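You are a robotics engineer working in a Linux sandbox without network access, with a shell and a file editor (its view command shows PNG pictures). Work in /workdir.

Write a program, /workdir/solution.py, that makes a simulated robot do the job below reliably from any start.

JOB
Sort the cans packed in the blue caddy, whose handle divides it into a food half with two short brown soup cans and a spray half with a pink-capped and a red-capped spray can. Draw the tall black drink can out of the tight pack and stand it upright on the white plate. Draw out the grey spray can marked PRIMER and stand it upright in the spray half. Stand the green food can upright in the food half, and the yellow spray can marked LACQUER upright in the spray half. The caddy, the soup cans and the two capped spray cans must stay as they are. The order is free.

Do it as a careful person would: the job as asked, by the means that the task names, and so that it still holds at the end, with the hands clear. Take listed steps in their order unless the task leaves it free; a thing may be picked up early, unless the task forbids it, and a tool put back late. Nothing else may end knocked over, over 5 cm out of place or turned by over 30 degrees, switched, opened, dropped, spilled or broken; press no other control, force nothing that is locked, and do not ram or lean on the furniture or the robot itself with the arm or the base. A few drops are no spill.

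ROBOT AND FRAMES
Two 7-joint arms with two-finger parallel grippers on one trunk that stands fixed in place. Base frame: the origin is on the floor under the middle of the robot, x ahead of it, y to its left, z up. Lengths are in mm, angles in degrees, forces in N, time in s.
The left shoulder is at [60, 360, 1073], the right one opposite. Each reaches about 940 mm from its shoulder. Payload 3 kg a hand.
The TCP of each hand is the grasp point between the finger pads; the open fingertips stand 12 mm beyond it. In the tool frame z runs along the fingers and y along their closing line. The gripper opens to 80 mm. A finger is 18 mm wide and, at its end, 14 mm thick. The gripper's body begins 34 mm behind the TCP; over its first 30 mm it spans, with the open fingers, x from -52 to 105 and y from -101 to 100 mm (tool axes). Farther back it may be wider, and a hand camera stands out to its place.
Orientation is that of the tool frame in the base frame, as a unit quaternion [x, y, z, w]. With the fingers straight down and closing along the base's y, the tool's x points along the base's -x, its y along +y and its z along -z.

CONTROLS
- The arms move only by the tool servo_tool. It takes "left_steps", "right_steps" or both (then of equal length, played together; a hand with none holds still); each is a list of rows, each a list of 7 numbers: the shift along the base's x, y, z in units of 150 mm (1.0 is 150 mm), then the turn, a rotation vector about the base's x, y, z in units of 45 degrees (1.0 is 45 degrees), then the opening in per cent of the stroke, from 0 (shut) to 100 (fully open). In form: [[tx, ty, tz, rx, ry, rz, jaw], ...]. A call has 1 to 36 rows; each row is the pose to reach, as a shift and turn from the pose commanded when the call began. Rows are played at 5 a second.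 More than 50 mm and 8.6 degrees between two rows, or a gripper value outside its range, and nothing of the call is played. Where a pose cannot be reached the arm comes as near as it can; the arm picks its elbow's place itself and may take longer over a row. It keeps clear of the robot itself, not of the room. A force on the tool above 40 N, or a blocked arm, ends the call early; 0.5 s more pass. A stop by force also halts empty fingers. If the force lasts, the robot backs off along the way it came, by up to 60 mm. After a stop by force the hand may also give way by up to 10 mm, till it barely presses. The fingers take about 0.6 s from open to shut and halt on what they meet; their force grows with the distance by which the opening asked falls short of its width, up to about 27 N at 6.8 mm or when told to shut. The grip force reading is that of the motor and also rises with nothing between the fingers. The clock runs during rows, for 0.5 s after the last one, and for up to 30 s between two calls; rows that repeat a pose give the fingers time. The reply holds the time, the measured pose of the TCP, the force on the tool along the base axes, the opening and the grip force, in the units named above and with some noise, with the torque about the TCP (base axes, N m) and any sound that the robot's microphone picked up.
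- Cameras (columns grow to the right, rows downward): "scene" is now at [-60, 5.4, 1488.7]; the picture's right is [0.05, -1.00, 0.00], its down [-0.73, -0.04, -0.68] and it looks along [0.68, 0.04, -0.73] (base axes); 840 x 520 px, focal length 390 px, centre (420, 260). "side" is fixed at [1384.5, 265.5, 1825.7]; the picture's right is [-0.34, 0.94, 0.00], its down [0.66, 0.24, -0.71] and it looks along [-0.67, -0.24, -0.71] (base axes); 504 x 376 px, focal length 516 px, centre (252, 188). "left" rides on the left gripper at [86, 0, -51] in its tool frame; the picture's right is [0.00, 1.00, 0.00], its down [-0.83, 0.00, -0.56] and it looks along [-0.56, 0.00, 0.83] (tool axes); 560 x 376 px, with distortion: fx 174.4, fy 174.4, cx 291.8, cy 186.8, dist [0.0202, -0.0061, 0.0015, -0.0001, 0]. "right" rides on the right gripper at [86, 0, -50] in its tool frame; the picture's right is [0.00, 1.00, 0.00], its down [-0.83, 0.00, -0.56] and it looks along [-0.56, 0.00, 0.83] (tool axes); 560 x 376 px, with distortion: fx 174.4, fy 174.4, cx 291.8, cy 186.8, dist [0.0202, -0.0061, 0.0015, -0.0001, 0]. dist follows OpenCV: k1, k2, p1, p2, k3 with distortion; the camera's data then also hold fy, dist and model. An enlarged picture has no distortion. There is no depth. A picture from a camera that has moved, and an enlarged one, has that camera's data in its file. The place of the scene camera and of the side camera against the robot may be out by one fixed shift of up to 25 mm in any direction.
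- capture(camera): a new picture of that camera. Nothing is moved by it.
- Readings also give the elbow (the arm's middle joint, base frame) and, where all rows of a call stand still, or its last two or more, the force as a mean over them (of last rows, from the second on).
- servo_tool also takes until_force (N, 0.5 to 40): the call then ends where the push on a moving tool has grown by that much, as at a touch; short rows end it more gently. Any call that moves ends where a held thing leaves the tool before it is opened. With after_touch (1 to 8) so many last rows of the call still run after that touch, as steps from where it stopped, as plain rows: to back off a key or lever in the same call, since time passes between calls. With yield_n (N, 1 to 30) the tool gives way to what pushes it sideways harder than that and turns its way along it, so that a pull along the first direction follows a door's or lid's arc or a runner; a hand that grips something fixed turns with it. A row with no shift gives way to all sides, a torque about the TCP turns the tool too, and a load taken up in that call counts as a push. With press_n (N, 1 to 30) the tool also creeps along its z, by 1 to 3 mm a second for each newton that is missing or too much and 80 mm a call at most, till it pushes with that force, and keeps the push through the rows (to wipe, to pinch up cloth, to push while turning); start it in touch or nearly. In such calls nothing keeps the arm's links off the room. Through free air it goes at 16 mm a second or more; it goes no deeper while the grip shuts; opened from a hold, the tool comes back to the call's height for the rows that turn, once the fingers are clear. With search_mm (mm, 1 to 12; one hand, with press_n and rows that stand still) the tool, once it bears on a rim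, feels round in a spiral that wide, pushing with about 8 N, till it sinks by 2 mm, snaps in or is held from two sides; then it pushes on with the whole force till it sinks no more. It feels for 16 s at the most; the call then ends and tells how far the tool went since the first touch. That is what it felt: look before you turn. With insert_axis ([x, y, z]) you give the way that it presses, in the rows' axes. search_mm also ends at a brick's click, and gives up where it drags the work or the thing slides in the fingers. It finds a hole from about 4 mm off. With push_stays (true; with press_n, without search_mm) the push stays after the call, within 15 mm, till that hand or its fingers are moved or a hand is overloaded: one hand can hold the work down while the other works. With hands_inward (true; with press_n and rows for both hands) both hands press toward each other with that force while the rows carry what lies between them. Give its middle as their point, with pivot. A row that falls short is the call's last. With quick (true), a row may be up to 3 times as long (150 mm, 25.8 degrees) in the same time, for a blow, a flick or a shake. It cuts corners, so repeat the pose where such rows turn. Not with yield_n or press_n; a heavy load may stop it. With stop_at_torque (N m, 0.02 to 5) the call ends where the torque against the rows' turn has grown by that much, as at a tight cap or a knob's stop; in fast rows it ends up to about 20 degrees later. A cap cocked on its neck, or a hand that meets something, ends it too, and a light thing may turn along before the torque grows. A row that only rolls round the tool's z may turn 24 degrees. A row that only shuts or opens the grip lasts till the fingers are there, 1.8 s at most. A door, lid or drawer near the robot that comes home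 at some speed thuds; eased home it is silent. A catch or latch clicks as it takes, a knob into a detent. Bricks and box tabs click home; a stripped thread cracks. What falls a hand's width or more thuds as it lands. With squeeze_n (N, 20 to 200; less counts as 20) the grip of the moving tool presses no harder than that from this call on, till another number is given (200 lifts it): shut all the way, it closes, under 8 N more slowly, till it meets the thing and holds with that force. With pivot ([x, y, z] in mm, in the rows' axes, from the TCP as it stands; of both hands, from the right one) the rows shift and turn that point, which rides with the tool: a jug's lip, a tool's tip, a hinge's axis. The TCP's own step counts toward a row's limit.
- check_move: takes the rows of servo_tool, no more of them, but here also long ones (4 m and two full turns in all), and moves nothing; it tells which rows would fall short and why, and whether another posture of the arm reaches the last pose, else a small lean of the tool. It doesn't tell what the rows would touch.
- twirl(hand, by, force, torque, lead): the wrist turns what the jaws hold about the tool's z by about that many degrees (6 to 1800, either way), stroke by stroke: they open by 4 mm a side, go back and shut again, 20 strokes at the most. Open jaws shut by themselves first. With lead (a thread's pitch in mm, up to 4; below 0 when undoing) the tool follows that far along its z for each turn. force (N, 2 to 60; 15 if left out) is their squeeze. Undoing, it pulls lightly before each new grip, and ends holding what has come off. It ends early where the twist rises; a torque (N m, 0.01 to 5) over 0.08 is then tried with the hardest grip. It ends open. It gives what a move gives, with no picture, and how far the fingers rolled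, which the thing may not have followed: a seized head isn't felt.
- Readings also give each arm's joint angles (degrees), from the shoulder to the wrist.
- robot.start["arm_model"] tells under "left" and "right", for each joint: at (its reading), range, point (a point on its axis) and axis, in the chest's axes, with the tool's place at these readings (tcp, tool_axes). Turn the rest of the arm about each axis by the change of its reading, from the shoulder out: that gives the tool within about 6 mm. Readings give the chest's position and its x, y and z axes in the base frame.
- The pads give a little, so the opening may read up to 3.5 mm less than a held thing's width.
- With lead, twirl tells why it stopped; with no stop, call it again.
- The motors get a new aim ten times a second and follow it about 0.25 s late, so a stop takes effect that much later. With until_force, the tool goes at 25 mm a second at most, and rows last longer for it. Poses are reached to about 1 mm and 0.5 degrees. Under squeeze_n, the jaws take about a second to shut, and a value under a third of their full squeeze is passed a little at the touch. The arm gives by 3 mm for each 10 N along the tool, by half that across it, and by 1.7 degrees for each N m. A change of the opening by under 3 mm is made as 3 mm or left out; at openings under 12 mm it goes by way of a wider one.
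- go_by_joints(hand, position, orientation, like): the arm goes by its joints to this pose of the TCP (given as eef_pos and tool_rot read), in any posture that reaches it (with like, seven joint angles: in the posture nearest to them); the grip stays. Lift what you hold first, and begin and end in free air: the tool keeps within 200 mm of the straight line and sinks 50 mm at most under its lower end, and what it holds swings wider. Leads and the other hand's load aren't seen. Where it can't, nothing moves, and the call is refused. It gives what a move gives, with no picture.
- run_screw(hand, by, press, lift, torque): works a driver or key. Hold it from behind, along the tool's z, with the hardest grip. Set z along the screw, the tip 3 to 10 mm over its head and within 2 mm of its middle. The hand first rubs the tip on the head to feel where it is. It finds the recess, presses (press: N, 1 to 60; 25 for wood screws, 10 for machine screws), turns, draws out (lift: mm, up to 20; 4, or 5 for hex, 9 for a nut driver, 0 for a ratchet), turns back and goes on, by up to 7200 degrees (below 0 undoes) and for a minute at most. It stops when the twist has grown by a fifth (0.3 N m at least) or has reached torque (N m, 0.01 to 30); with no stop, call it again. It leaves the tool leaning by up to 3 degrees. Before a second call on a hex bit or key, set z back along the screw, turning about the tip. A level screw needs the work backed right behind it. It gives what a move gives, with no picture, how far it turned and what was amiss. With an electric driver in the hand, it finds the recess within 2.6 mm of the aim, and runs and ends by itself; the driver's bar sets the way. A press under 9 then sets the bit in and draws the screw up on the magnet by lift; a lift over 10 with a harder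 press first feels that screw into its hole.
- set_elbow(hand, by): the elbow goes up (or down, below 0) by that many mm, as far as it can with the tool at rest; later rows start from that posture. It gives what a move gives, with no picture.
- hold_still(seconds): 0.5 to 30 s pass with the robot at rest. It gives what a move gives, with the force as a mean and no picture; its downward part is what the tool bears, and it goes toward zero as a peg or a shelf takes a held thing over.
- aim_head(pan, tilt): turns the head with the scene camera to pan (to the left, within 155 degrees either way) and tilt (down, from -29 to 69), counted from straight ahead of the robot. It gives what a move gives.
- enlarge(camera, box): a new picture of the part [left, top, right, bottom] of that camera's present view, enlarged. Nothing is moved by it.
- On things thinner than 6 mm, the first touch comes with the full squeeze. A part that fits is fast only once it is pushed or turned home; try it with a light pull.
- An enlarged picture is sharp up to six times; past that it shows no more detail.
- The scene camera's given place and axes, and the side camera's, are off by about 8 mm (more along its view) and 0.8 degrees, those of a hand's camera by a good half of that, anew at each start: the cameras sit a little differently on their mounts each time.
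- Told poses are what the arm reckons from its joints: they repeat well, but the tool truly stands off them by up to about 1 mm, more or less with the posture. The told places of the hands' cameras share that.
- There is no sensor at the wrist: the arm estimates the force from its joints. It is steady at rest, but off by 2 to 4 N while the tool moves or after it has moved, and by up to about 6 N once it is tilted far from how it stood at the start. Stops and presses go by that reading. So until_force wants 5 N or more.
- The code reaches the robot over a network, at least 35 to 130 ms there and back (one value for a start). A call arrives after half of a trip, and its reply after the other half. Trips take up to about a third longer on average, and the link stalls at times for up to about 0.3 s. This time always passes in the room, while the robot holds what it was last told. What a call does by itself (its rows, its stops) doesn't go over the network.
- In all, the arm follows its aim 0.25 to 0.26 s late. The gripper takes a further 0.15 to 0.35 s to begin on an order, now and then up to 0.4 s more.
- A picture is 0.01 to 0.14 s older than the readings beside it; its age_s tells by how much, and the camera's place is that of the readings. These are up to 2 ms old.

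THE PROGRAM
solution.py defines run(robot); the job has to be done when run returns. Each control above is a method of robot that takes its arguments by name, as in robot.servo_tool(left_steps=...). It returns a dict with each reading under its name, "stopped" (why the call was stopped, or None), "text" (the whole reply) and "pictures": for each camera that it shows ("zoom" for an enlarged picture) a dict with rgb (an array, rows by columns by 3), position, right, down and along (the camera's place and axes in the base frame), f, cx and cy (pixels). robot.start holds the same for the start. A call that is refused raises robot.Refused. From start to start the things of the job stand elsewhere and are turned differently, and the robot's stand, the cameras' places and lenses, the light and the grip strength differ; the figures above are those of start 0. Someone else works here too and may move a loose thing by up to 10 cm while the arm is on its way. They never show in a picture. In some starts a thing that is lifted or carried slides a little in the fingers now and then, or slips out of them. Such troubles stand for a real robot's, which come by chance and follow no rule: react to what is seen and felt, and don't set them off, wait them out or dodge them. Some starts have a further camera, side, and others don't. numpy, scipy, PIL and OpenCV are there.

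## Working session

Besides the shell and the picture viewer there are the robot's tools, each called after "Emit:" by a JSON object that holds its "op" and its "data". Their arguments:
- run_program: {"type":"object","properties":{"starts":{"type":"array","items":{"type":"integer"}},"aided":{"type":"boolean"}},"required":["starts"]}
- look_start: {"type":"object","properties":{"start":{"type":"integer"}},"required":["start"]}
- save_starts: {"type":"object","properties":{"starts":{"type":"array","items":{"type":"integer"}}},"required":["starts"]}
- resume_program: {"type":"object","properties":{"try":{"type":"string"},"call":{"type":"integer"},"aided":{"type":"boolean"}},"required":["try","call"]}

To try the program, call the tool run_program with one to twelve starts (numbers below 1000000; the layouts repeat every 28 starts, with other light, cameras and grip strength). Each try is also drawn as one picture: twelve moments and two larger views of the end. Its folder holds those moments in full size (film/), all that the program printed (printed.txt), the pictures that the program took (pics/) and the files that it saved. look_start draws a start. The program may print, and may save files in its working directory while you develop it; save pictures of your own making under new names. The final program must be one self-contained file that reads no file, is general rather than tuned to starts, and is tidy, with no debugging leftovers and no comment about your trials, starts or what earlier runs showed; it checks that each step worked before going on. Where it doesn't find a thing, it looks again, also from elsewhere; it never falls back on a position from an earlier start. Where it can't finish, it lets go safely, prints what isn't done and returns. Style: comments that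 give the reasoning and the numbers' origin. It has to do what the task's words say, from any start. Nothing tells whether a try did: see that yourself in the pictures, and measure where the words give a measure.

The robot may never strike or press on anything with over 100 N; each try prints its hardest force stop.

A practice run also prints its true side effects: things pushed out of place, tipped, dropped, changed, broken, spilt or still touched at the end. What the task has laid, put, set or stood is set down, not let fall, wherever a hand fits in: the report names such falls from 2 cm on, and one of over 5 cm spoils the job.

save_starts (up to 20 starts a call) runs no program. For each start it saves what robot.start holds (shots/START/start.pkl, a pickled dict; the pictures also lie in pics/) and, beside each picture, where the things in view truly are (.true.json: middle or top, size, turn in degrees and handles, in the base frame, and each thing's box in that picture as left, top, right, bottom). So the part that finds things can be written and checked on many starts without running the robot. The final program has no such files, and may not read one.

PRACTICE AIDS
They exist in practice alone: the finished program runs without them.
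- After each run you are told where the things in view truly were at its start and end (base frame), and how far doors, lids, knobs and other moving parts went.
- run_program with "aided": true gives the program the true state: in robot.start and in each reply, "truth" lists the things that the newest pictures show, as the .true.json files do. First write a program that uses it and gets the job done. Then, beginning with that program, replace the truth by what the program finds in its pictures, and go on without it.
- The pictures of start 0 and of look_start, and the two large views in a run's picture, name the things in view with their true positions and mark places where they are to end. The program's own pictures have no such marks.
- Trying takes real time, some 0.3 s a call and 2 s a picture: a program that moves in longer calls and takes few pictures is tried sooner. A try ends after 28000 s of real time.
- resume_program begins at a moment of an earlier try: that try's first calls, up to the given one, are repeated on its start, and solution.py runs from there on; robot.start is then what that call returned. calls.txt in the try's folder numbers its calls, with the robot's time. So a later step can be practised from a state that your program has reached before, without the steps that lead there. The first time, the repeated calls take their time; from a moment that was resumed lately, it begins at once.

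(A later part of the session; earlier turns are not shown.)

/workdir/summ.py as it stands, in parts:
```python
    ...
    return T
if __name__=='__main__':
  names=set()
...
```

```bash
cd /workdir; python3 -c "
import pickle
for s in range(40):
    st=pickle.load(open(f'shots/{s}/start.pkl','rb'))
    p=st['pictures']
    print(s,st['left_eef_pos'],st['right_eef_pos'],st['left_tool_rot'],st['chest position'][2],st.get('head pan, tilt'),p['scene']['position'],p['scene']['f'],p['scene']['rgb'].shape,p['left']['f'],p['left']['rgb'].shape,'side' in p)
"
cat > mont.py <<'E'
import cv2,numpy as np,sys
def mont(files,out,cols,w=None):
    ims=[cv2.imread(f) for f in files]
    if w is None: w=ims[0].shape[1]
    h=int(ims[0].shape[0]*w/ims[0].shape[1])
    o=[]
    for f,i in zip(files,ims):
        i=cv2.resize(i,(w,h),interpolation=cv2.INTER_AREA if w<i.shape[1] else cv2.INTER_CUBIC)
        cv2.putText(i,'/'.join(f.split('/')[-3:]).replace('pics/',''),(3,14),0,0.45,(0,255,255),1);o.append(i)
    while len(o)%cols:o.append(np.zeros_like(o[0]))
    cv2.imwrite(out,np.vstack([np.hstack(o[i:i+cols]) for i in range(0,len(o),cols)]))
if __name__=='__main__':
    mont(sys.argv[4:],sys.argv[1],int(sys.argv[2]),int(sys.argv[3]))
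E
mkdir -p v; python3 mont.py v/m1.png 3 640 shots/{0,1,2,3,4,5,6,7,8,9,10,11}/pics/000_scene.png;  python3 mont.py v/m2.png 3 640 shots/{12,13,14,15,16,17,18,19,20,21,22,23}/pics/000_scene.png; python3 mont.py v/m3.png 3 640 shots/{24,25,26,27,28,29,30,31,32,33,34,35}/pics/000_scene.png
```

```text
0 [605.3, 291.9, 1131.3] [477.1, -201.5, 1110.8] [0.0, 1.0, 0.0, -0.001] 1072.9 [3.0, 46.8] [ -60.     5.4 1488.7] 390.1 (520, 840, 3) 174.4 (376, 560, 3) True
1 [592.1, 335.3, 1181.6] [645.1, -166.7, 1151.7] [0.0, 1.0, 0.0, 0.0] 1072.9 [6.0, 34.1] [ -46.7   12.3 1513.4] 391.4 (520, 840, 3) 174.4 (376, 560, 3) True
2 [500.5, 283.1, 1175.0] [608.8, -181.1, 1124.1] [0.0, 1.0, 0.0, 0.0] 1073.0 None [ 791.4  176.2 1798.1] 714.3 (520, 840, 3) 174.4 (376, 560, 3) True
3 [517.5, 257.5, 1143.6] [525.8, -118.5, 1096.2] [0.0, 1.0, 0.0, 0.0] 1073.0 [12.4, 52.0] [ -69.3   20.9 1479.6] 312.7 (520, 840, 3) 174.4 (376, 560, 3) True
4 [596.5, 327.5, 1143.8] [672.8, -146.1, 1158.1] [0.0, 1.0, 0.0, 0.001] 1072.9 [-0.1, 42.7] [-5.4900e+01 -3.0000e-01  1.4962e+03] 432.0 (520, 840, 3) 174.4 (376, 560, 3) True
5 [462.3, 298.1, 1150.6] [489.0, -177.7, 1151.6] [0.0, 1.0, 0.0, 0.0] 1073.0 None [1869.2  776.  1626.6] 714.3 (520, 840, 3) 174.4 (376, 560, 3) True
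6 [428.9, 288.0, 1121.4] [623.9, -245.8, 1116.7] [0.0, 1.0, 0.0, 0.0] 1073.1 None [1220.3 -309.4 1328.1] 671.0 (520, 840, 3) 174.4 (376, 560, 3) True
7 [518.3, 291.9, 1092.1] [598.8, -159.6, 1171.4] [0.0, 1.0, 0.0, 0.001] 1073.0 None [1401.6 -267.6 1261.4] 714.3 (520, 840, 3) 174.4 (376, 560, 3) True
8 [576.8, 321.8, 1082.6] [636.3, -204.9, 1113.3] [0.0, 1.0, 0.0, 0.0] 1073.2 None [1374.2 -233.1 1258.3] 714.3 (520, 840, 3) 174.4 (376, 560, 3) True
9 [620.4, 275.8, 1175.8] [663.9, -220.0, 1115.7] [0.001, 1.0, 0.0, 0.0] 1073.1 None [1283.7 -291.5 1267.3] 714.3 (520, 840, 3) 174.4 (376, 560, 3) True
10 [612.5, 321.7, 1154.3] [632.4, -196.8, 1115.1] [0.0, 1.0, 0.0, 0.0] 1072.8 None [1490.2  661.8 1392.1] 714.3 (520, 840, 3) 174.4 (376, 560, 3) True
11 [526.1, 238.6, 1152.0] [563.2, -217.6, 1139.9] [0.0, 1.0, 0.0, -0.001] 1073.2 None [1333.9  380.6 1271.9] 714.3 (520, 840, 3) 174.4 (376, 560, 3) True
12 [519.1, 337.8, 1155.6] [528.0, -143.3, 1095.7] [0.0, 1.0, 0.0, 0.0] 1073.0 [8.3, 50.5] [ -65.9   14.5 1482.2] 351.9 (520, 840, 3) 174.4 (376, 560, 3) True
13 [408.6, 322.9, 1179.7] [600.7, -128.1, 1125.9] [0.0, 1.0, 0.0, 0.0] 1073.1 None [1250.8 -260.  1364. ] 635.2 (520, 840, 3) 174.4 (376, 560, 3) True
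14 [533.8, 224.0, 1120.0] [448.6, -184.6, 1155.4] [0.0, 1.0, 0.0, -0.001] 1073.1 None [1411.6 -288.7 1312. ] 682.1 (520, 840, 3) 174.4 (376, 560, 3) True
15 [513.6, 233.7, 1131.5] [548.2, -233.4, 1117.2] [0.0, 1.0, 0.0, 0.0] 1073.0 None [1483.8  657.  1308.1] 714.3 (520, 840, 3) 174.4 (376, 560, 3) True
16 [499.6, 236.2, 1111.1] [607.9, -248.1, 1090.2] [0.001, 1.0, 0.0, 0.0] 1072.9 [-3.9, 43.5] [ -56.1   -7.4 1494.7] 417.3 (520, 840, 3) 174.4 (376, 560, 3) True
17 [536.9, 265.6, 1085.3] [496.0, -176.6, 1189.6] [0.0, 1.0, 0.0, 0.001] 1073.1 None [1319.3  109.2 1357.1] 714.3 (520, 840, 3) 174.4 (376, 560, 3) True
18 [590.7, 236.5, 1152.5] [480.4, -201.3, 1183.9] [0.0, 1.0, 0.0, 0.0] 1073.1 None [1663.6 -388.9 1454.2] 714.3 (520, 840, 3) 174.4 (376, 560, 3) True
19 [628.4, 217.7, 1113.3] [531.8, -277.9, 1084.5] [0.0, 1.0, 0.001, -0.001] 1073.2 None [1380.8 -262.4 1295.7] 714.3 (520, 840, 3) 174.4 (376, 560, 3) True
20 [549.0, 372.7, 1086.3] [542.1, -122.0, 1139.0] [0.001, 1.0, 0.0, 0.0] 1073.0 None [1323.6 -159.1 1318.9] 714.3 (520, 840, 3) 174.4 (376, 560, 3) True
21 [461.4, 332.4, 1140.0] [571.7, -99.4, 1129.2] [0.001, 1.0, 0.0, 0.0] 1073.0 [10.6, 50.0] [ -65.8   18.3 1483. ] 368.9 (520, 840, 3) 174.4 (376, 560, 3) True
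22 [472.4, 313.6, 1102.9] [546.8, -168.1, 1153.8] [0.0, 1.0, 0.0, 0.0] 1073.1 [15.0, 39.9] [ -55.5   29.  1501.7] 339.9 (520, 840, 3) 174.4 (376, 560, 3) True
23 [543.3, 267.8, 1134.4] [564.6, -181.9, 1152.6] [0.002, 1.0, 0.0, 0.0] 1073.0 None [ 825.3  243.7 1781.7] 698.9 (520, 840, 3) 174.4 (376, 560, 3) True
24 [537.4, 231.7, 1142.2] [591.3, -289.1, 1132.9] [0.0, 1.0, 0.0, 0.0] 1072.8 [-5.5, 48.0] [ -61.9   -9.8 1486.5] 313.0 (520, 840, 3) 174.4 (376, 560, 3) True
25 [572.8, 282.8, 1091.7] [488.0, -164.0, 1170.7] [0.0, 1.0, 0.0, 0.0] 1073.2 [4.7, 49.0] [ -63.2    8.2 1484.7] 430.9 (520, 840, 3) 174.4 (376, 560, 3) True
26 [598.5, 267.6, 1155.8] [536.2, -181.2, 1123.6] [0.001, 1.0, 0.0, 0.0] 1073.0 None [1781.6  962.9 1537. ] 714.3 (520, 840, 3) 174.4 (376, 560, 3) True
27 [455.5, 306.3, 1167.0] [555.6, -200.5, 1150.5] [0.0, 1.0, 0.0, 0.0] 1073.1 [1.6, 47.3] [ -60.5    2.9 1487.8] 316.0 (520, 840, 3) 174.4 (376, 560, 3) True
28 [554.6, 285.3, 1187.9] [557.7, -152.1, 1160.3] [0.0, 1.0, 0.0, 0.0] 1073.0 [-9.1, 34.6] [ -48.   -18.6 1512.4] 332.8 (520, 840, 3) 174.4 (376, 560, 3) True
29 [583.6, 316.0, 1093.8] [519.7, -169.2, 1114.9] [0.0, 1.0, 0.0, 0.0] 1073.0 None [1170.7  643.9 1229.8] 695.3 (520, 840, 3) 174.4 (376, 560, 3) True
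30 [482.6, 251.3, 1188.6] [549.2, -239.7, 1140.0] [0.0, 1.0, 0.0, 0.0] 1072.9 None [1597.5 -475.2 1364.4] 714.3 (520, 840, 3) 174.4 (376, 560, 3) True
31 [563.3, 283.8, 1115.8] [526.5, -224.9, 1189.3] [0.0, 1.0, 0.0, -0.001] 1073.2 None [ 592.8  121.6 2227.3] 714.3 (520, 840, 3) 174.4 (376, 560, 3) True
32 [554.5, 370.3, 1186.6] [537.1, -124.9, 1131.7] [-0.001, 1.0, 0.0, 0.001] 1072.9 [-5.1, 44.0] [ -56.8   -9.6 1493.9] 315.8 (520, 840, 3) 174.4 (376, 560, 3) True
33 [459.7, 237.3, 1132.1] [668.3, -200.7, 1083.3] [0.0, 1.0, 0.0, 0.0] 1073.1 None [1662.4 -391.2 1406.1] 714.3 (520, 840, 3) 174.4 (376, 560, 3) True
34 [563.1, 244.4, 1169.9] [596.9, -227.5, 1175.0] [0.0, 1.0, -0.001, 0.001] 1073.0 None [1275.8   94.8 1352.2] 714.3 (520, 840, 3) 174.4 (376, 560, 3) True
35 [446.4, 286.7, 1159.1] [638.1, -185.2, 1120.5] [0.0, 1.0, 0.0, 0.0] 1072.9 None [1514.2  682.2 1449. ] 714.3 (520, 840, 3) 174.4 (376, 560, 3) True
36 [583.4, 316.9, 1166.1] [615.2, -163.4, 1170.3] [0.0, 1.0, 0.0, 0.0] 1073.0 None [ 623.5  115.4 2211.8] 714.3 (520, 840, 3) 174.4 (376, 560, 3) True
37 [563.2, 297.7, 1100.7] [521.3, -170.2, 1083.3] [0.0, 1.0, 0.0, 0.0] 1073.0 None [ 511.3  121.6 2218.9] 714.3 (520, 840, 3) 174.4 (376, 560, 3) True
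38 [609.4, 343.1, 1185.5] [490.1, -198.6, 1106.0] [0.0, 1.0, 0.0, 0.0] 1073.1 None [1467.8  728.8 1314.3] 714.3 (520, 840, 3) 174.4 (376, 560, 3) True
39 [548.2, 244.4, 1185.7] [503.6, -211.1, 1102.5] [0.0, 1.0, 0.0, 0.0] 1073.1 None [1350.4 -305.9 1343.8] 714.3 (520, 840, 3) 174.4 (376, 560, 3) True
```

View /workdir/v/m1.png

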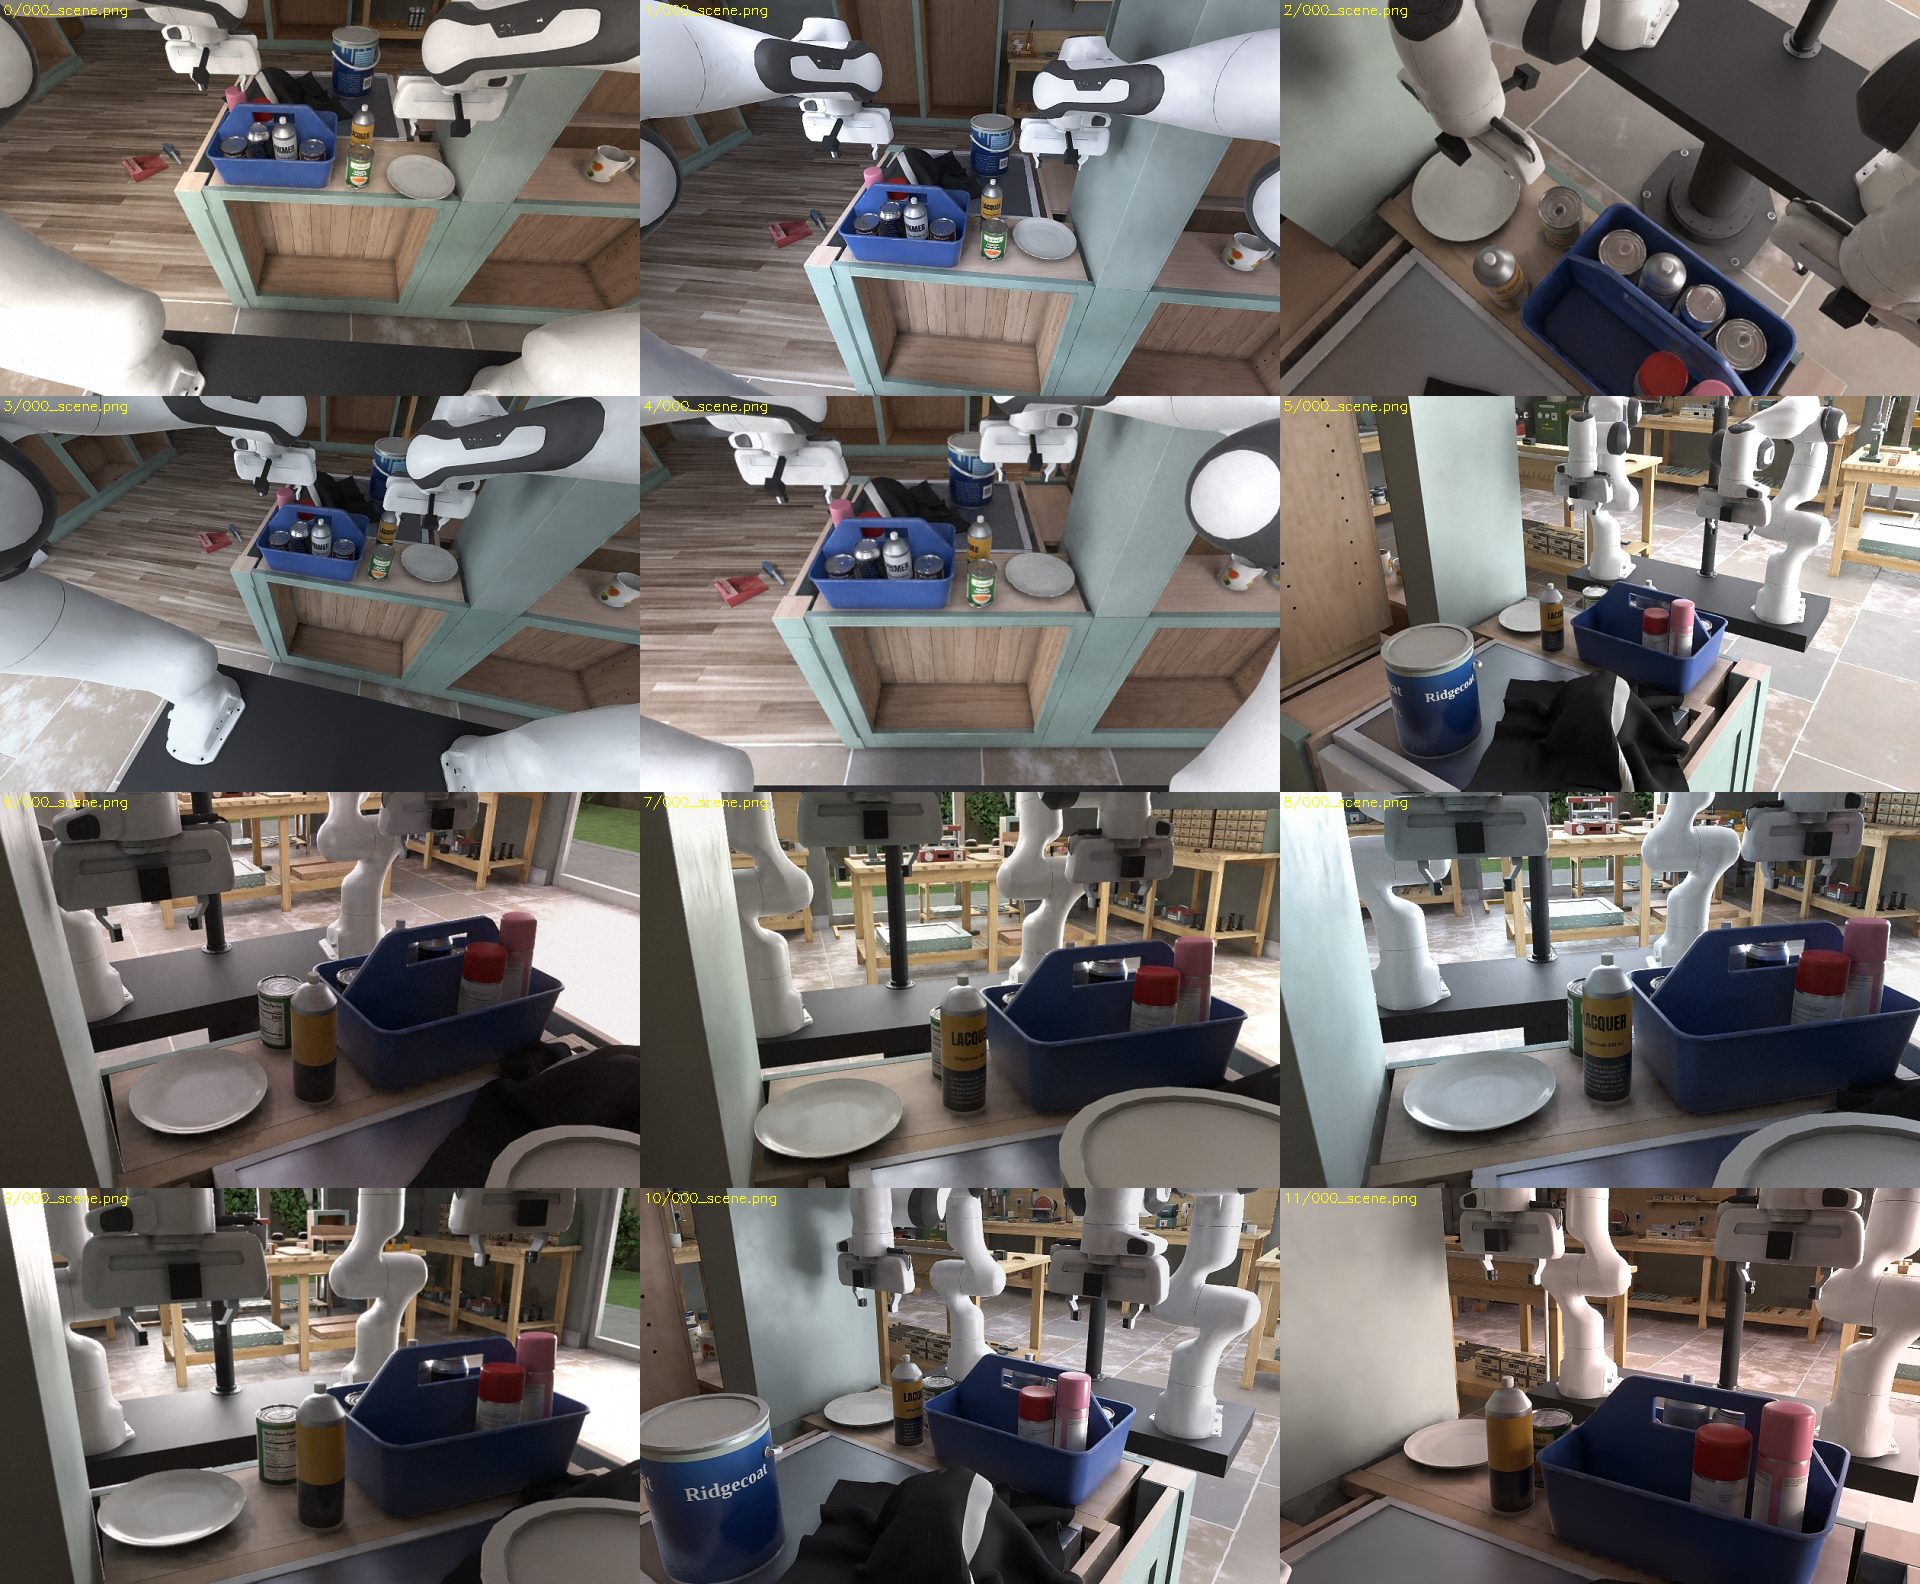

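```bash
cd /workdir; python3 mont.py v/m1.png 3 560 shots/{0,1,2,5,8,13,19,20,24}/pics/000_left.png;  python3 mont.py v/m2.png 3 560 shots/{0,1,2,5,8,13,19,20,24}/pics/000_right.png
```

```text
(no output)
```

View /workdir/v/m1.png

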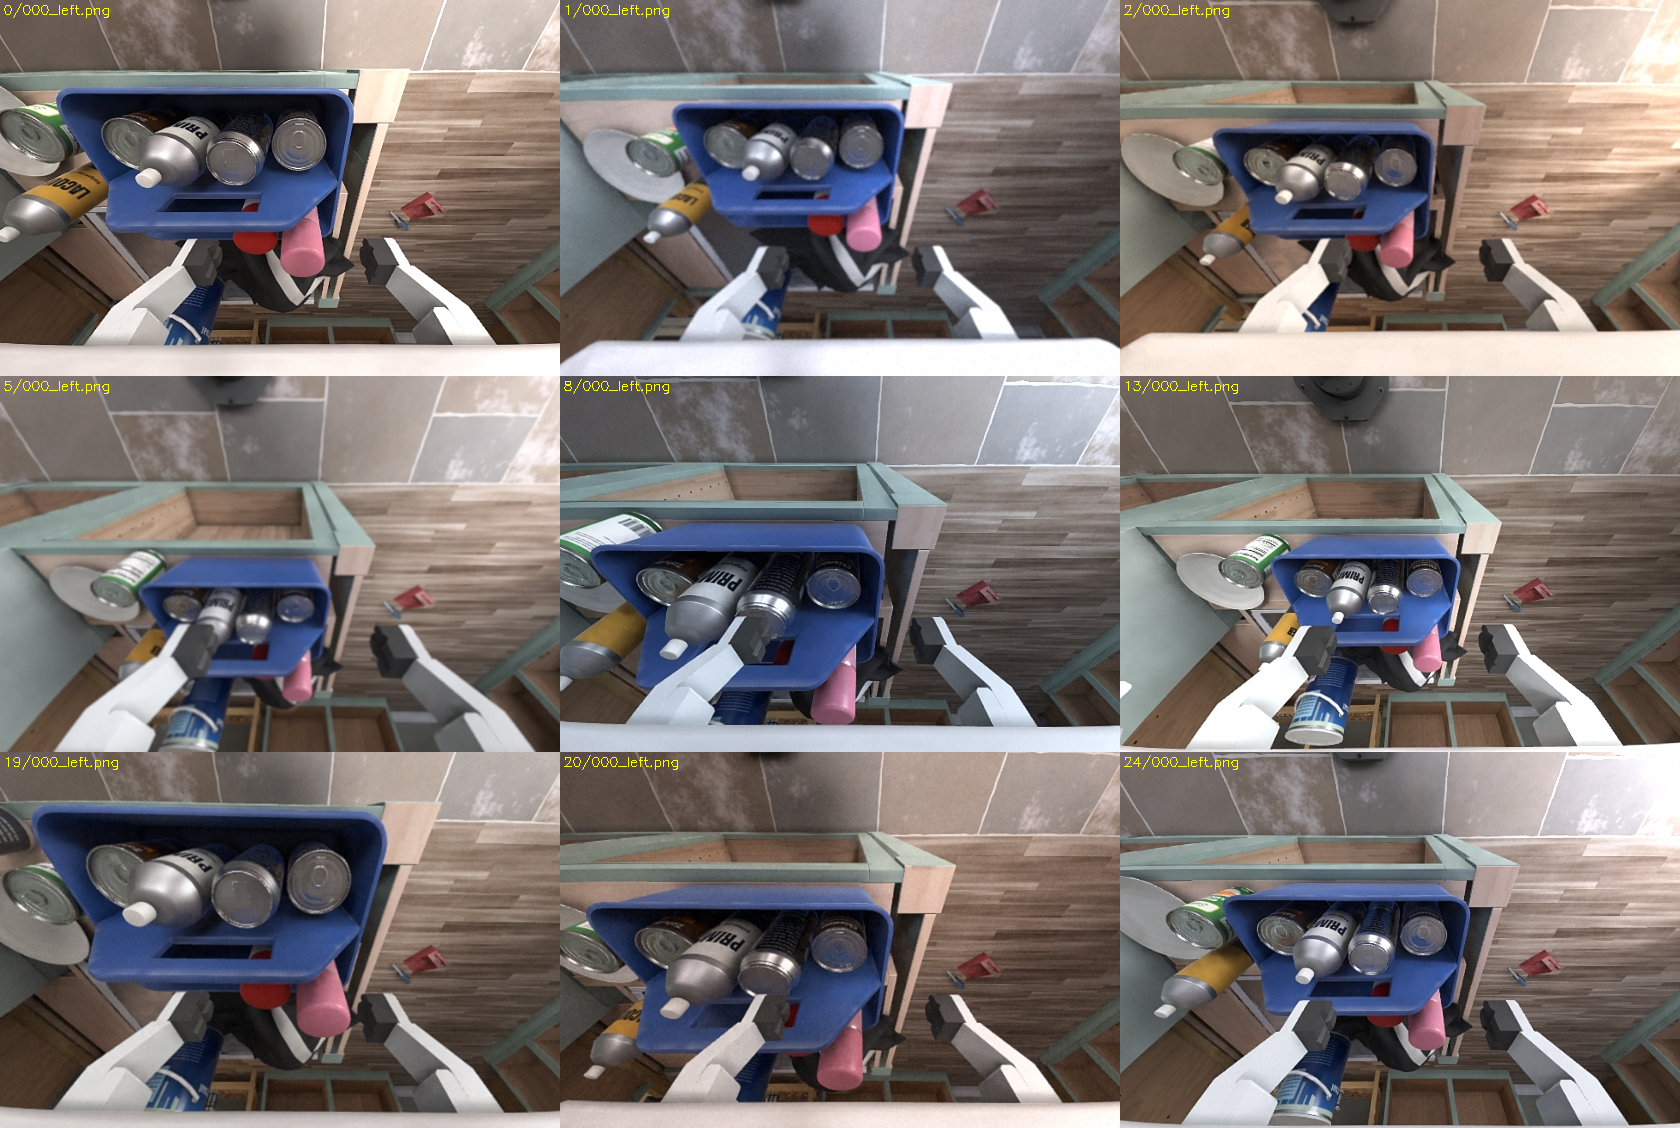

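View /workdir/v/m2.png

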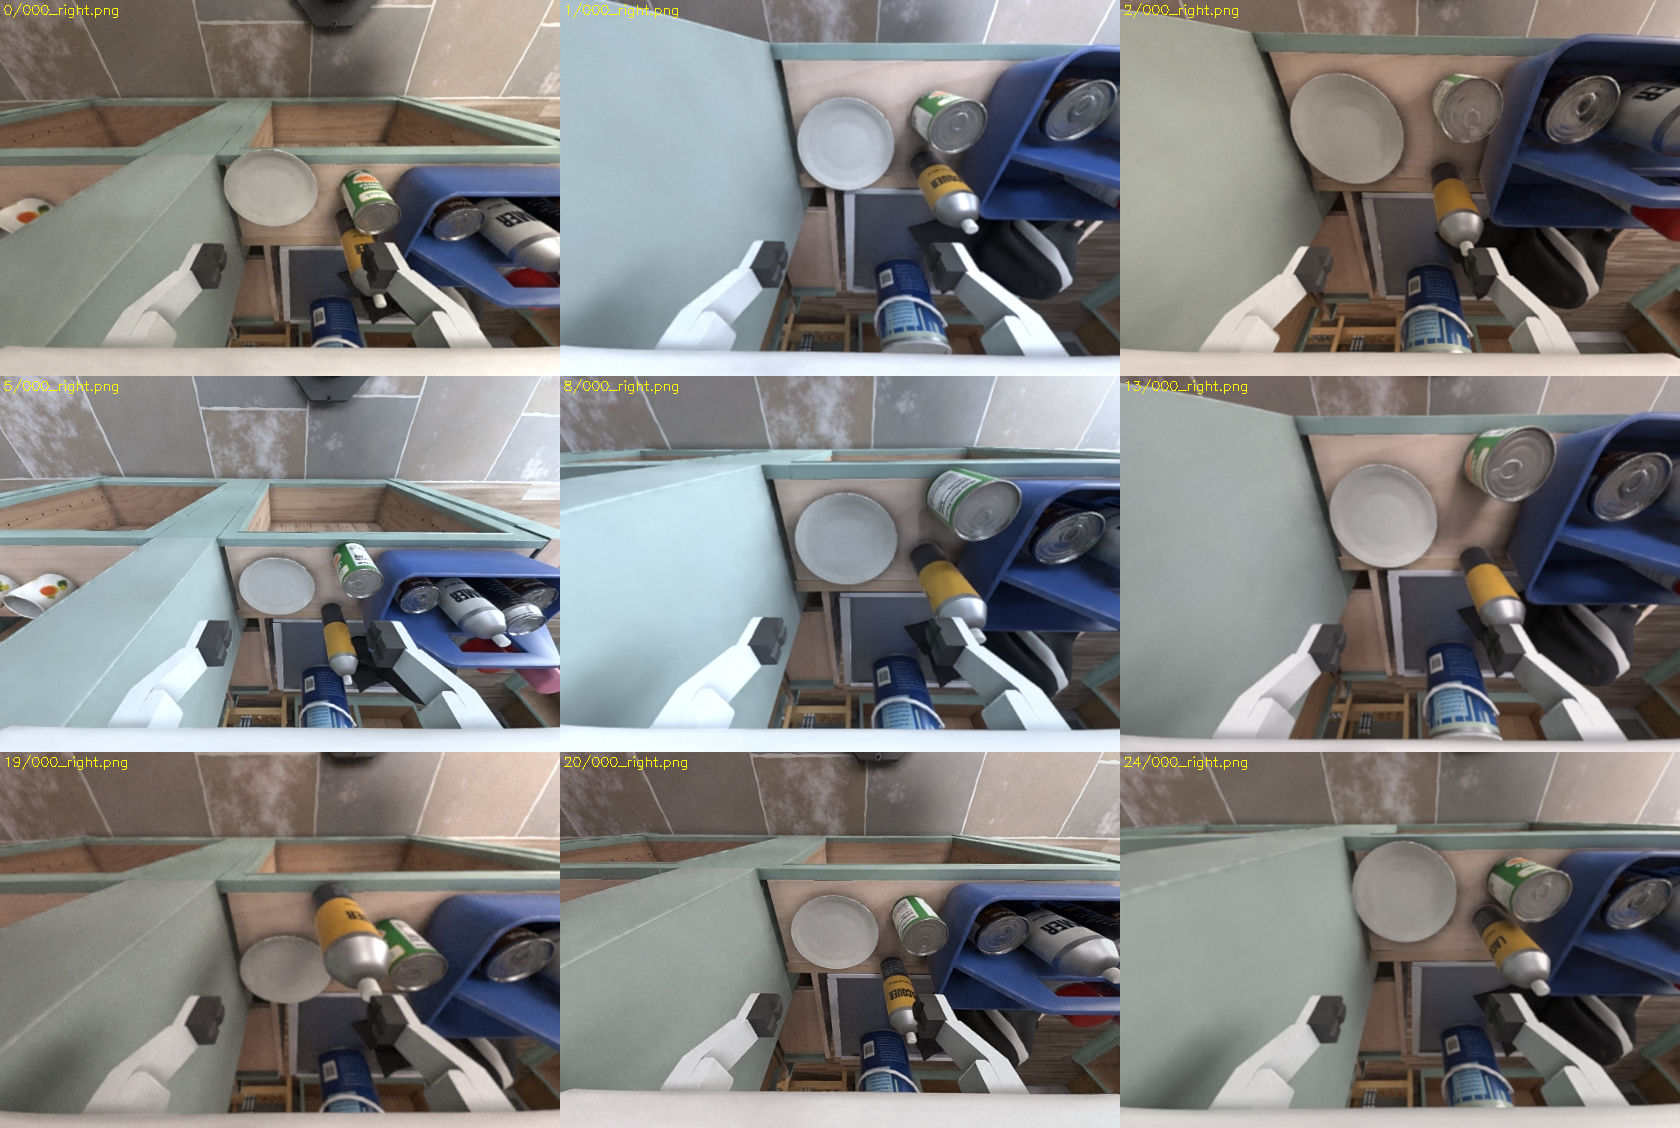

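```bash
cd /workdir; cat > solution.py <<'E'
import numpy as np, pickle
def run(robot):
    print([m for m in dir(robot) if not m.startswith('_')])
    r=robot.servo_tool(left_steps=[[0,0,0.1,0,0,0,100]],right_steps=[[0,0,0.1,0,0,0,100]])
    print(r.keys(), list(r['pictures'])); print(r['text'])
    T={t['name']:t for t in robot.start['truth']} if isinstance(robot.start.get('truth'),list) else robot.start.get('truth')
    print(robot.start.get('truth'))
    out=[]
    for cam,box in [('scene',[370,240,470,340]),('scene',[370,240,480,460]),('scene',[420,150,840,450]),('scene',[30,0,380,230]),('scene',[600,0,840,150])]:
        r=robot.enlarge(camera=cam,box=box)
        print(r['text'],{k:(v.shape if k=='rgb' else v) for k,v in r['pictures']['zoom'].items()})
    r=robot.enlarge(camera='left',box=[100,80,400,280])
    print(r['text'],{k:(v.shape if k=='rgb' else v) for k,v in r['pictures']['zoom'].items()})
    r=robot.enlarge(camera='left',box=[0,0,560,376])
    print(r['text'],{k:(v.shape if k=='rgb' else v) for k,v in r['pictures']['zoom'].items()})
    r=robot.capture(camera='left')
    print(r.keys(),r['text'])
    r=robot.check_move(left_steps=[[0,0,0.1,0,0,0,100],[3,0,0.1,0,0,0,100]])
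    print(r)
E
```

```text
(no output)
```

Emit:
{"op": "run_program", "data": {"starts": [9], "aided": true}}

```text
start 9: the program ran to its end; ended at 2 s after 10 calls; force stops 0; side effects: none; picture: runs/003_start9/film.png
truly, at the start (base frame, mm): drink can middle [562.0, 226.0, 926.0], turned -90.0 degrees; side plate middle [600.0, -245.0, 849.0], turned -102.0 degrees; primer spray can middle [561.0, 154.0, 934.0], turned -90.0 degrees; caddy top [679.0, 189.0, 844.0], turned -90.0 degrees; can of green lentils middle [552.0, -70.0, 894.0], turned -168.0 degrees; lacquer spray can middle [690.0, -60.0, 930.0], turned -90.0 degrees; lid middle [672.0, 306.0, 1035.0], turned -90.0 degrees; lacquer can button middle [690.0, -60.0, 1032.0], slid to -0.0 (shut 0.0, open 4.0); lid middle [678.0, 239.0, 997.0], turned -90.0 degrees; primer can button middle [561.0, 154.0, 1037.0], slid to -0.0 (shut 0.0, open 4.0); air freshener can middle [677.0, 308.0, 943.0], turned -90.0 degrees; penetrating oil can middle [679.0, 239.0, 925.0], turned -90.0 degrees; can of soup middle [562.0, 303.0, 898.0], turned -90.0 degrees; carry caddy middle [620.0, 190.0, 945.0], turned -90.0 degrees; can of soup middle [561.0, 77.0, 898.0], turned -90.0 degrees; hard hat middle [955.0, 250.0, 911.0], turned -60.0 degrees
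truly, at the end (base frame, mm): drink can middle [562.0, 226.0, 926.0], turned -90.0 degrees; side plate middle [600.0, -245.0, 849.0], turned -102.0 degrees; primer spray can middle [561.0, 154.0, 934.0], turned -90.0 degrees; caddy top [679.0, 189.0, 844.0], turned -90.0 degrees; can of green lentils middle [552.0, -70.0, 894.0], turned -168.0 degrees; lacquer spray can middle [690.0, -60.0, 930.0], turned -90.0 degrees; lid middle [672.0, 306.0, 1035.0], turned -90.0 degrees; lacquer can button middle [690.0, -60.0, 1032.0], slid to -0.0 (shut 0.0, open 4.0); lid middle [678.0, 239.0, 997.0], turned -90.0 degrees; primer can button middle [561.0, 154.0, 1037.0], slid to -0.0 (shut 0.0, open 4.0); air freshener can middle [677.0, 308.0, 943.0], turned -90.0 degrees; penetrating oil can middle [679.0, 239.0, 925.0], turned -90.0 degrees; can of soup middle [562.0, 303.0, 898.0], turned -90.0 degrees; carry caddy middle [620.0, 190.0, 945.0], turned -90.0 degrees; can of soup middle [561.0, 77.0, 898.0], turned -90.0 degrees
truly, parts that move: lacquer can button slides from 0 (shut) to 4 (open) mm: -0 at the start, -0 to -0 on the way, -0 at the end; primer can button slides from 0 (shut) to 4 (open) mm: -0 at the start, -0 to -0 on the way, -0 at the end
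hed; short by 293.0 mm and 0.0 degrees; no clear posture reaches the last pose from here)', 'left hand would fall short': 'row 2 (row 2: the arm is stretched; short by 293.0 mm and 0.0 degrees; no clear posture reaches the last pose from here)', 'truth': [{'name': 'drink can', 'centre': [562.0, 226.0, 926.0], 'size': [66.0, 66.0, 166.0], 'yaw': -90.0, 'tilt': 0, 'foot_top_z': [843.0, 1009.0]}, {'name': 'side plate', 'centre': [600.0, -245.0, 849.0], 'size': [200.0, 197.0, 20.0], 'yaw': -102.0, 'tilt': 0, 'foot_top_z': [839.0, 859.0]}, {'name': 'primer spray can', 'centre': [561.0, 154.0, 934.0], 'size': [64.0, 64.0, 182.0], 'yaw': -90.0, 'tilt': 0, 'foot_top_z': [843.0, 1025.0]}, {'name': 'caddy', 'top': [679.0, 189.0, 844.0], 'size': [316.0, 99.0], 'yaw': -90.0}, {'name': 'can of green lentils', 'centre': [552.0, -70.0, 894.0], 'size': [75.0, 75.0, 110.0], 'yaw': -168.0, 'tilt': 0, 'foot_top_z': [839.0, 949.0]}, {'name': 'lacquer spray can', 'centre': [690.0, -60.0, 930.0], 'size': [64.0, 64.0, 182.0], 'yaw': -90.0, 'tilt': 0, 'foot_top_z': [839.0, 1021.0]}, {'name': 'lid', 'centre': [672.0, 306.0, 1035.0], 'size': [57.0, 57.0, 52.0], 'yaw': -90.0, 'tilt': 4, 'foot_top_z': [1006.0, 1064.0]}, {'name': 'lacquer can button', 'centre': [690.0, -60.0, 1032.0], 'handles': [[690.0, -60.0, 1039.0]], 'moves': 'slides', 'axis': [0.0, 0.0, -1.0], 'now': -0.0, 'shut_open': [0.0, 4.0]}, {'name': 'lid', 'centre': [678.0, 239.0, 997.0], 'size': [66.0, 66.0, 46.0], 'yaw': -90.0, 'tilt': 0, 'foot_top_z': [974.0, 1020.0]}, {'name': 'primer can button', 'centre': [561.0, 154.0, 1037.0], 'handles': [[561.0, 154.0, 1043.0]], 'moves': 'slides', 'axis': [0.01, 0.0, -1.0], 'now': -0.0, 'shut_open': [0.0, 4.0]}, {'name': 'air freshener can', 'centre': [677.0, 308.0, 943.0], 'size': [57.0, 57.0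, 195.0], 'yaw': -90.0, 'tilt': 4, 'foot_top_z': [843.0, 1043.0]}, {'name': 'penetrating oil can', 'centre': [679.0, 239.0, 925.0], 'size': [66.0, 66.0, 162.0], 'yaw': -90.0, 'tilt': 0, 'foot_top_z': [844.0, 1006.0]}, {'name': 'can of soup', 'centre': [562.0, 303.0, 898.0], 'size': [75.0, 75.0, 110.0], 'yaw': -90.0, 'tilt': 0, 'foot_top_z': [843.0, 953.0]}, {'name': 'carry caddy', 'centre': [620.0, 190.0, 945.0], 'size': [360.0, 260.0, 210.0], 'yaw': -90.0, 'tilt': 0, 'foot_top_z': [839.0, 1050.0], 'handles': [[620.0, 190.0, 1038.0]]}, {'name': 'can of soup', 'centre': [561.0, 77.0, 898.0], 'size': [75.0, 75.0, 110.0], 'yaw': -90.0, 'tilt': 0, 'foot_top_z': [843.0, 953.0]}], 'pictures': {}}
```

```bash
cd /workdir; ls runs/003_start9 runs/003_start9/pics; cat runs/003_start9/calls.txt; cut -c1-900 runs/003_start9/printed.txt | head -80
```

```text
runs/003_start9:
calls.txt
film
film.png
pics
printed.txt
solution.py

runs/003_start9/pics:
000_left.json
000_left.png
000_right.json
000_right.png
000_scene.json
000_scene.png
000_side.json
000_side.png
002_zoom.json
002_zoom.png
003_zoom.json
003_zoom.png
004_zoom.json
004_zoom.png
005_zoom.json
005_zoom.png
006_zoom.json
006_zoom.png
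007_zoom.json
007_zoom.png
008_zoom.json
008_zoom.png
009_left.json
009_left.png
1 1.3 s servo_tool
2 1.4 s enlarge
3 1.5 s enlarge
4 1.6 s enlarge
5 1.7 s enlarge
6 1.8 s enlarge
7 1.9 s enlarge
8 2.0 s enlarge
9 2.1 s capture
10 2.1 s check_move
['Refused', 'start']
dict_keys(['stopped', 'text', 'time_s', 'left_eef_pos', 'left_tool_rot', 'left_wrist_force', 'left_torque', 'left_gripper_width', 'left_finger_force', 'left_joint angles', 'left_elbow', 'right_eef_pos', 'right_tool_rot', 'right_wrist_force', 'right_torque', 'right_gripper_width', 'right_finger_force', 'right_joint angles', 'right_elbow', "left joints allow a turn about the tool's z of", "right joints allow a turn about the tool's z of", 'chest position', 'chest axes', 'truth', 'pictures']) []
time_s: 1.3
left_eef_pos: [620.7, 275.9, 1190.4]
left_tool_rot: [0.001, 1.0, 0.0, 0.0]
left_wrist_force: [-0.3, -0.3, -1.0]
left_torque: [-0.06, -0.1, 0.0]
left_gripper_width: 80.1
left_finger_force: 0.1
left_joint angles: [4.0, 0.6, 4.6, 100.2, -0.1, 79.2, 8.4]
left_elbow: [145.1, 347.0, 1388.1]
right_eef_pos: [664.2, -220.0, 1131.0]
right_tool_rot: [0.0, 1.0, 0.0, 0.0]
right_wrist_force: [-0.3, 1.9, 0.4]
right_torque: [-0.2, 0.17, 0.09]
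right_gripper_width: 80.1
right_finger_force: 0.2
right_joint angles: [8.6, 10.9, 4.8, 95.6, -0.9, 73.5, 13.7]
right_elbow: [198.1, -332.2, 1368.0]
left joints allow a turn about the tool's z of: [210.0, -110.0]
right joints allow a turn about the tool's z of: [100.0, -220.0]
chest position: [0.1, 0.1, 1073.1]
chest axes: [[1.0, 0.0, 0.0], [0.0, 1.0, 0.0], [0.0, 0.0, 1.0]]
[{'name': 'drink can', 'centre': [562.0, 226.0, 926.0], 'size': [66.0, 66.0, 166.0], 'yaw': -90.0, 'tilt': 0, 'foot_top_z': [843.0, 1009.0]}, {'name': 'side plate', 'centre': [600.0, -245.0, 849.0], 'size': [200.0, 197.0, 20.0], 'yaw': -102.0, 'tilt': 0, 'foot_top_z': [839.0, 859.0]}, {'name': 'primer spray can', 'centre': [561.0, 154.0, 934.0], 'size': [64.0, 64.0, 182.0], 'yaw': -90.0, 'tilt': 0, 'foot_top_z': [843.0, 1025.0]}, {'name': 'caddy', 'top': [679.0, 189.0, 844.0], 'size': [316.0, 99.0], 'yaw': -90.0}, {'name': 'can of green lentils', 'centre': [552.0, -70.0, 894.0], 'size': [75.0, 75.0, 110.0], 'yaw': -168.0, 'tilt': 0, 'foot_top_z': [839.0, 949.0]}, {'name': 'lacquer spray can', 'centre': [690.0, -60.0, 930.0], 'size': [64.0, 64.0, 182.0], 'yaw': -90.0, 'tilt': 0, 'foot_top_z': [839.0, 1021.0]}, {'name': 'lid', 'centre': [672.0, 306.0, 1035.0], 'size': [57.0, 57.0, 52.0], '
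5.20 times; it has an f, cx and cy of its own {'position': array([1283.7, -291.5, 1267.3]), 'right': array([0.3858, 0.9226, 0.    ]), 'down': array([ 0.3079, -0.1288, -0.9427]), 'along': array([-0.8697,  0.3637, -0.3338]), 'f': 3714.6, 'cx': 420.0, 'cy': 104.0, 'age_s': 0.032, 'rgb': (520, 840, 3)}
2.36 times; it has an f, cx and cy of its own {'position': array([1283.7, -291.5, 1267.3]), 'right': array([0.3858, 0.9226, 0.    ]), 'down': array([ 0.3079, -0.1288, -0.9427]), 'along': array([-0.8697,  0.3637, -0.3338]), 'f': 1688.4, 'cx': 408.2, 'cy': 47.3, 'age_s': 0.032, 'rgb': (520, 840, 3)}
1.73 times; it has an f, cx and cy of its own {'position': array([1283.7, -291.5, 1267.3]), 'right': array([0.3858, 0.9226, 0.    ]), 'down': array([ 0.3079, -0.1288, -0.9427]), 'along': array([-0.8697,  0.3637, -0.3338]), 'f': 1238.2, 'cx': 112.0, 'cy': 190.7, 'age_s': 0.032, 'rgb': (520, 840, 3)}
2.26 times; it has an f, cx and cy of its own {'position': array([1283.7, -291.5, 1267.3]), 'right': array([0.3858, 0.9226, 0.    ]), 'down': array([ 0.3079, -0.1288, -0.9427]), 'along': array([-0.8697,  0.3637, -0.3338]), 'f': 1615.0, 'cx': 906.1, 'cy': 587.8, 'age_s': 0.032, 'rgb': (520, 840, 3)}
3.47 times; it has an f, cx and cy of its own {'position': array([1283.7, -291.5, 1267.3]), 'right': array([0.3858, 0.9226, 0.    ]), 'down': array([ 0.3079, -0.1288, -0.9427]), 'along': array([-0.8697,  0.3637, -0.3338]), 'f': 2476.4, 'cx': -616.0, 'cy': 901.3, 'age_s': 0.022, 'rgb': (520, 840, 3)}
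1.89 times; it has an f, cx and cy of its own {'position': array([ 534.3,  275.4, 1240.7]), 'right': array([0.0036, 1.    , 0.0012]), 'down': array([ 0.8273, -0.0037,  0.5618]), 'along': array([ 0.5618, -0.0011, -0.8273]), 'f': 329.6, 'cx': 356.7, 'cy': 200.8, 'age_s': 0.03, 'rgb': (375, 560, 3)}
0.98 times; it has an f, cx and cy of its own {'position': array([ 534.3,  275.4, 1240.7]), 'right': array([0.0036, 1.    , 0.0012]), 'down': array([ 0.8273, -0.0037,  0.5618]), 'along': array([ 0.5618, -0.0011, -0.8273]), 'f': 170.7, 'cx': 293.7, 'cy': 188.3, 'age_s': 0.03, 'rgb': (375, 560, 3)}
dict_keys(['stopped', 'text', 'taken', 'truth', 'pictures']) taken
{'stopped': None, 'text': 'left hand would fall short: row 2 (row 2: the arm is stretched; short by 293.0 mm and 0.0 degrees; no clear posture reaches the last pose from here)', 'left hand would fall short': 'row 2 (row 2: the arm is stretched; short by 293.0 mm and 0.0 degrees; no clear posture reaches the last pose from here)', 'truth': [{'name': 'drink can', 'centre': [562.0, 226.0, 926.0], 'size': [66.0, 66.0, 166.0], 'yaw': -90.0, 'tilt': 0, 'foot_top_z': [843.0, 1009.0]}, {'name': 'side plate', 'centre': [600.0, -245.0, 849.0], 'size': [200.0, 197.0, 20.0], 'yaw': -102.0, 'tilt': 0, 'foot_top_z': [839.0, 859.0]}, {'name': 'primer spray can', 'centre': [561.0, 154.0, 934.0], 'size': [64.0, 64.0, 182.0], 'yaw': -90.0, 'tilt': 0, 'foot_top_z': [843.0, 1025.0]}, {'name': 'caddy', 'top': [679.0, 189.0, 844.0], 'size': [316.0, 99.0], 'yaw': -90.0}, {'name': 'can of green lentils', 'centr
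```

```bash
cd /workdir; python3 mont.py v/m1.png 2 840 runs/003_start9/pics/00{2,3,4,5}_zoom.png
```

```text
(no output)
```

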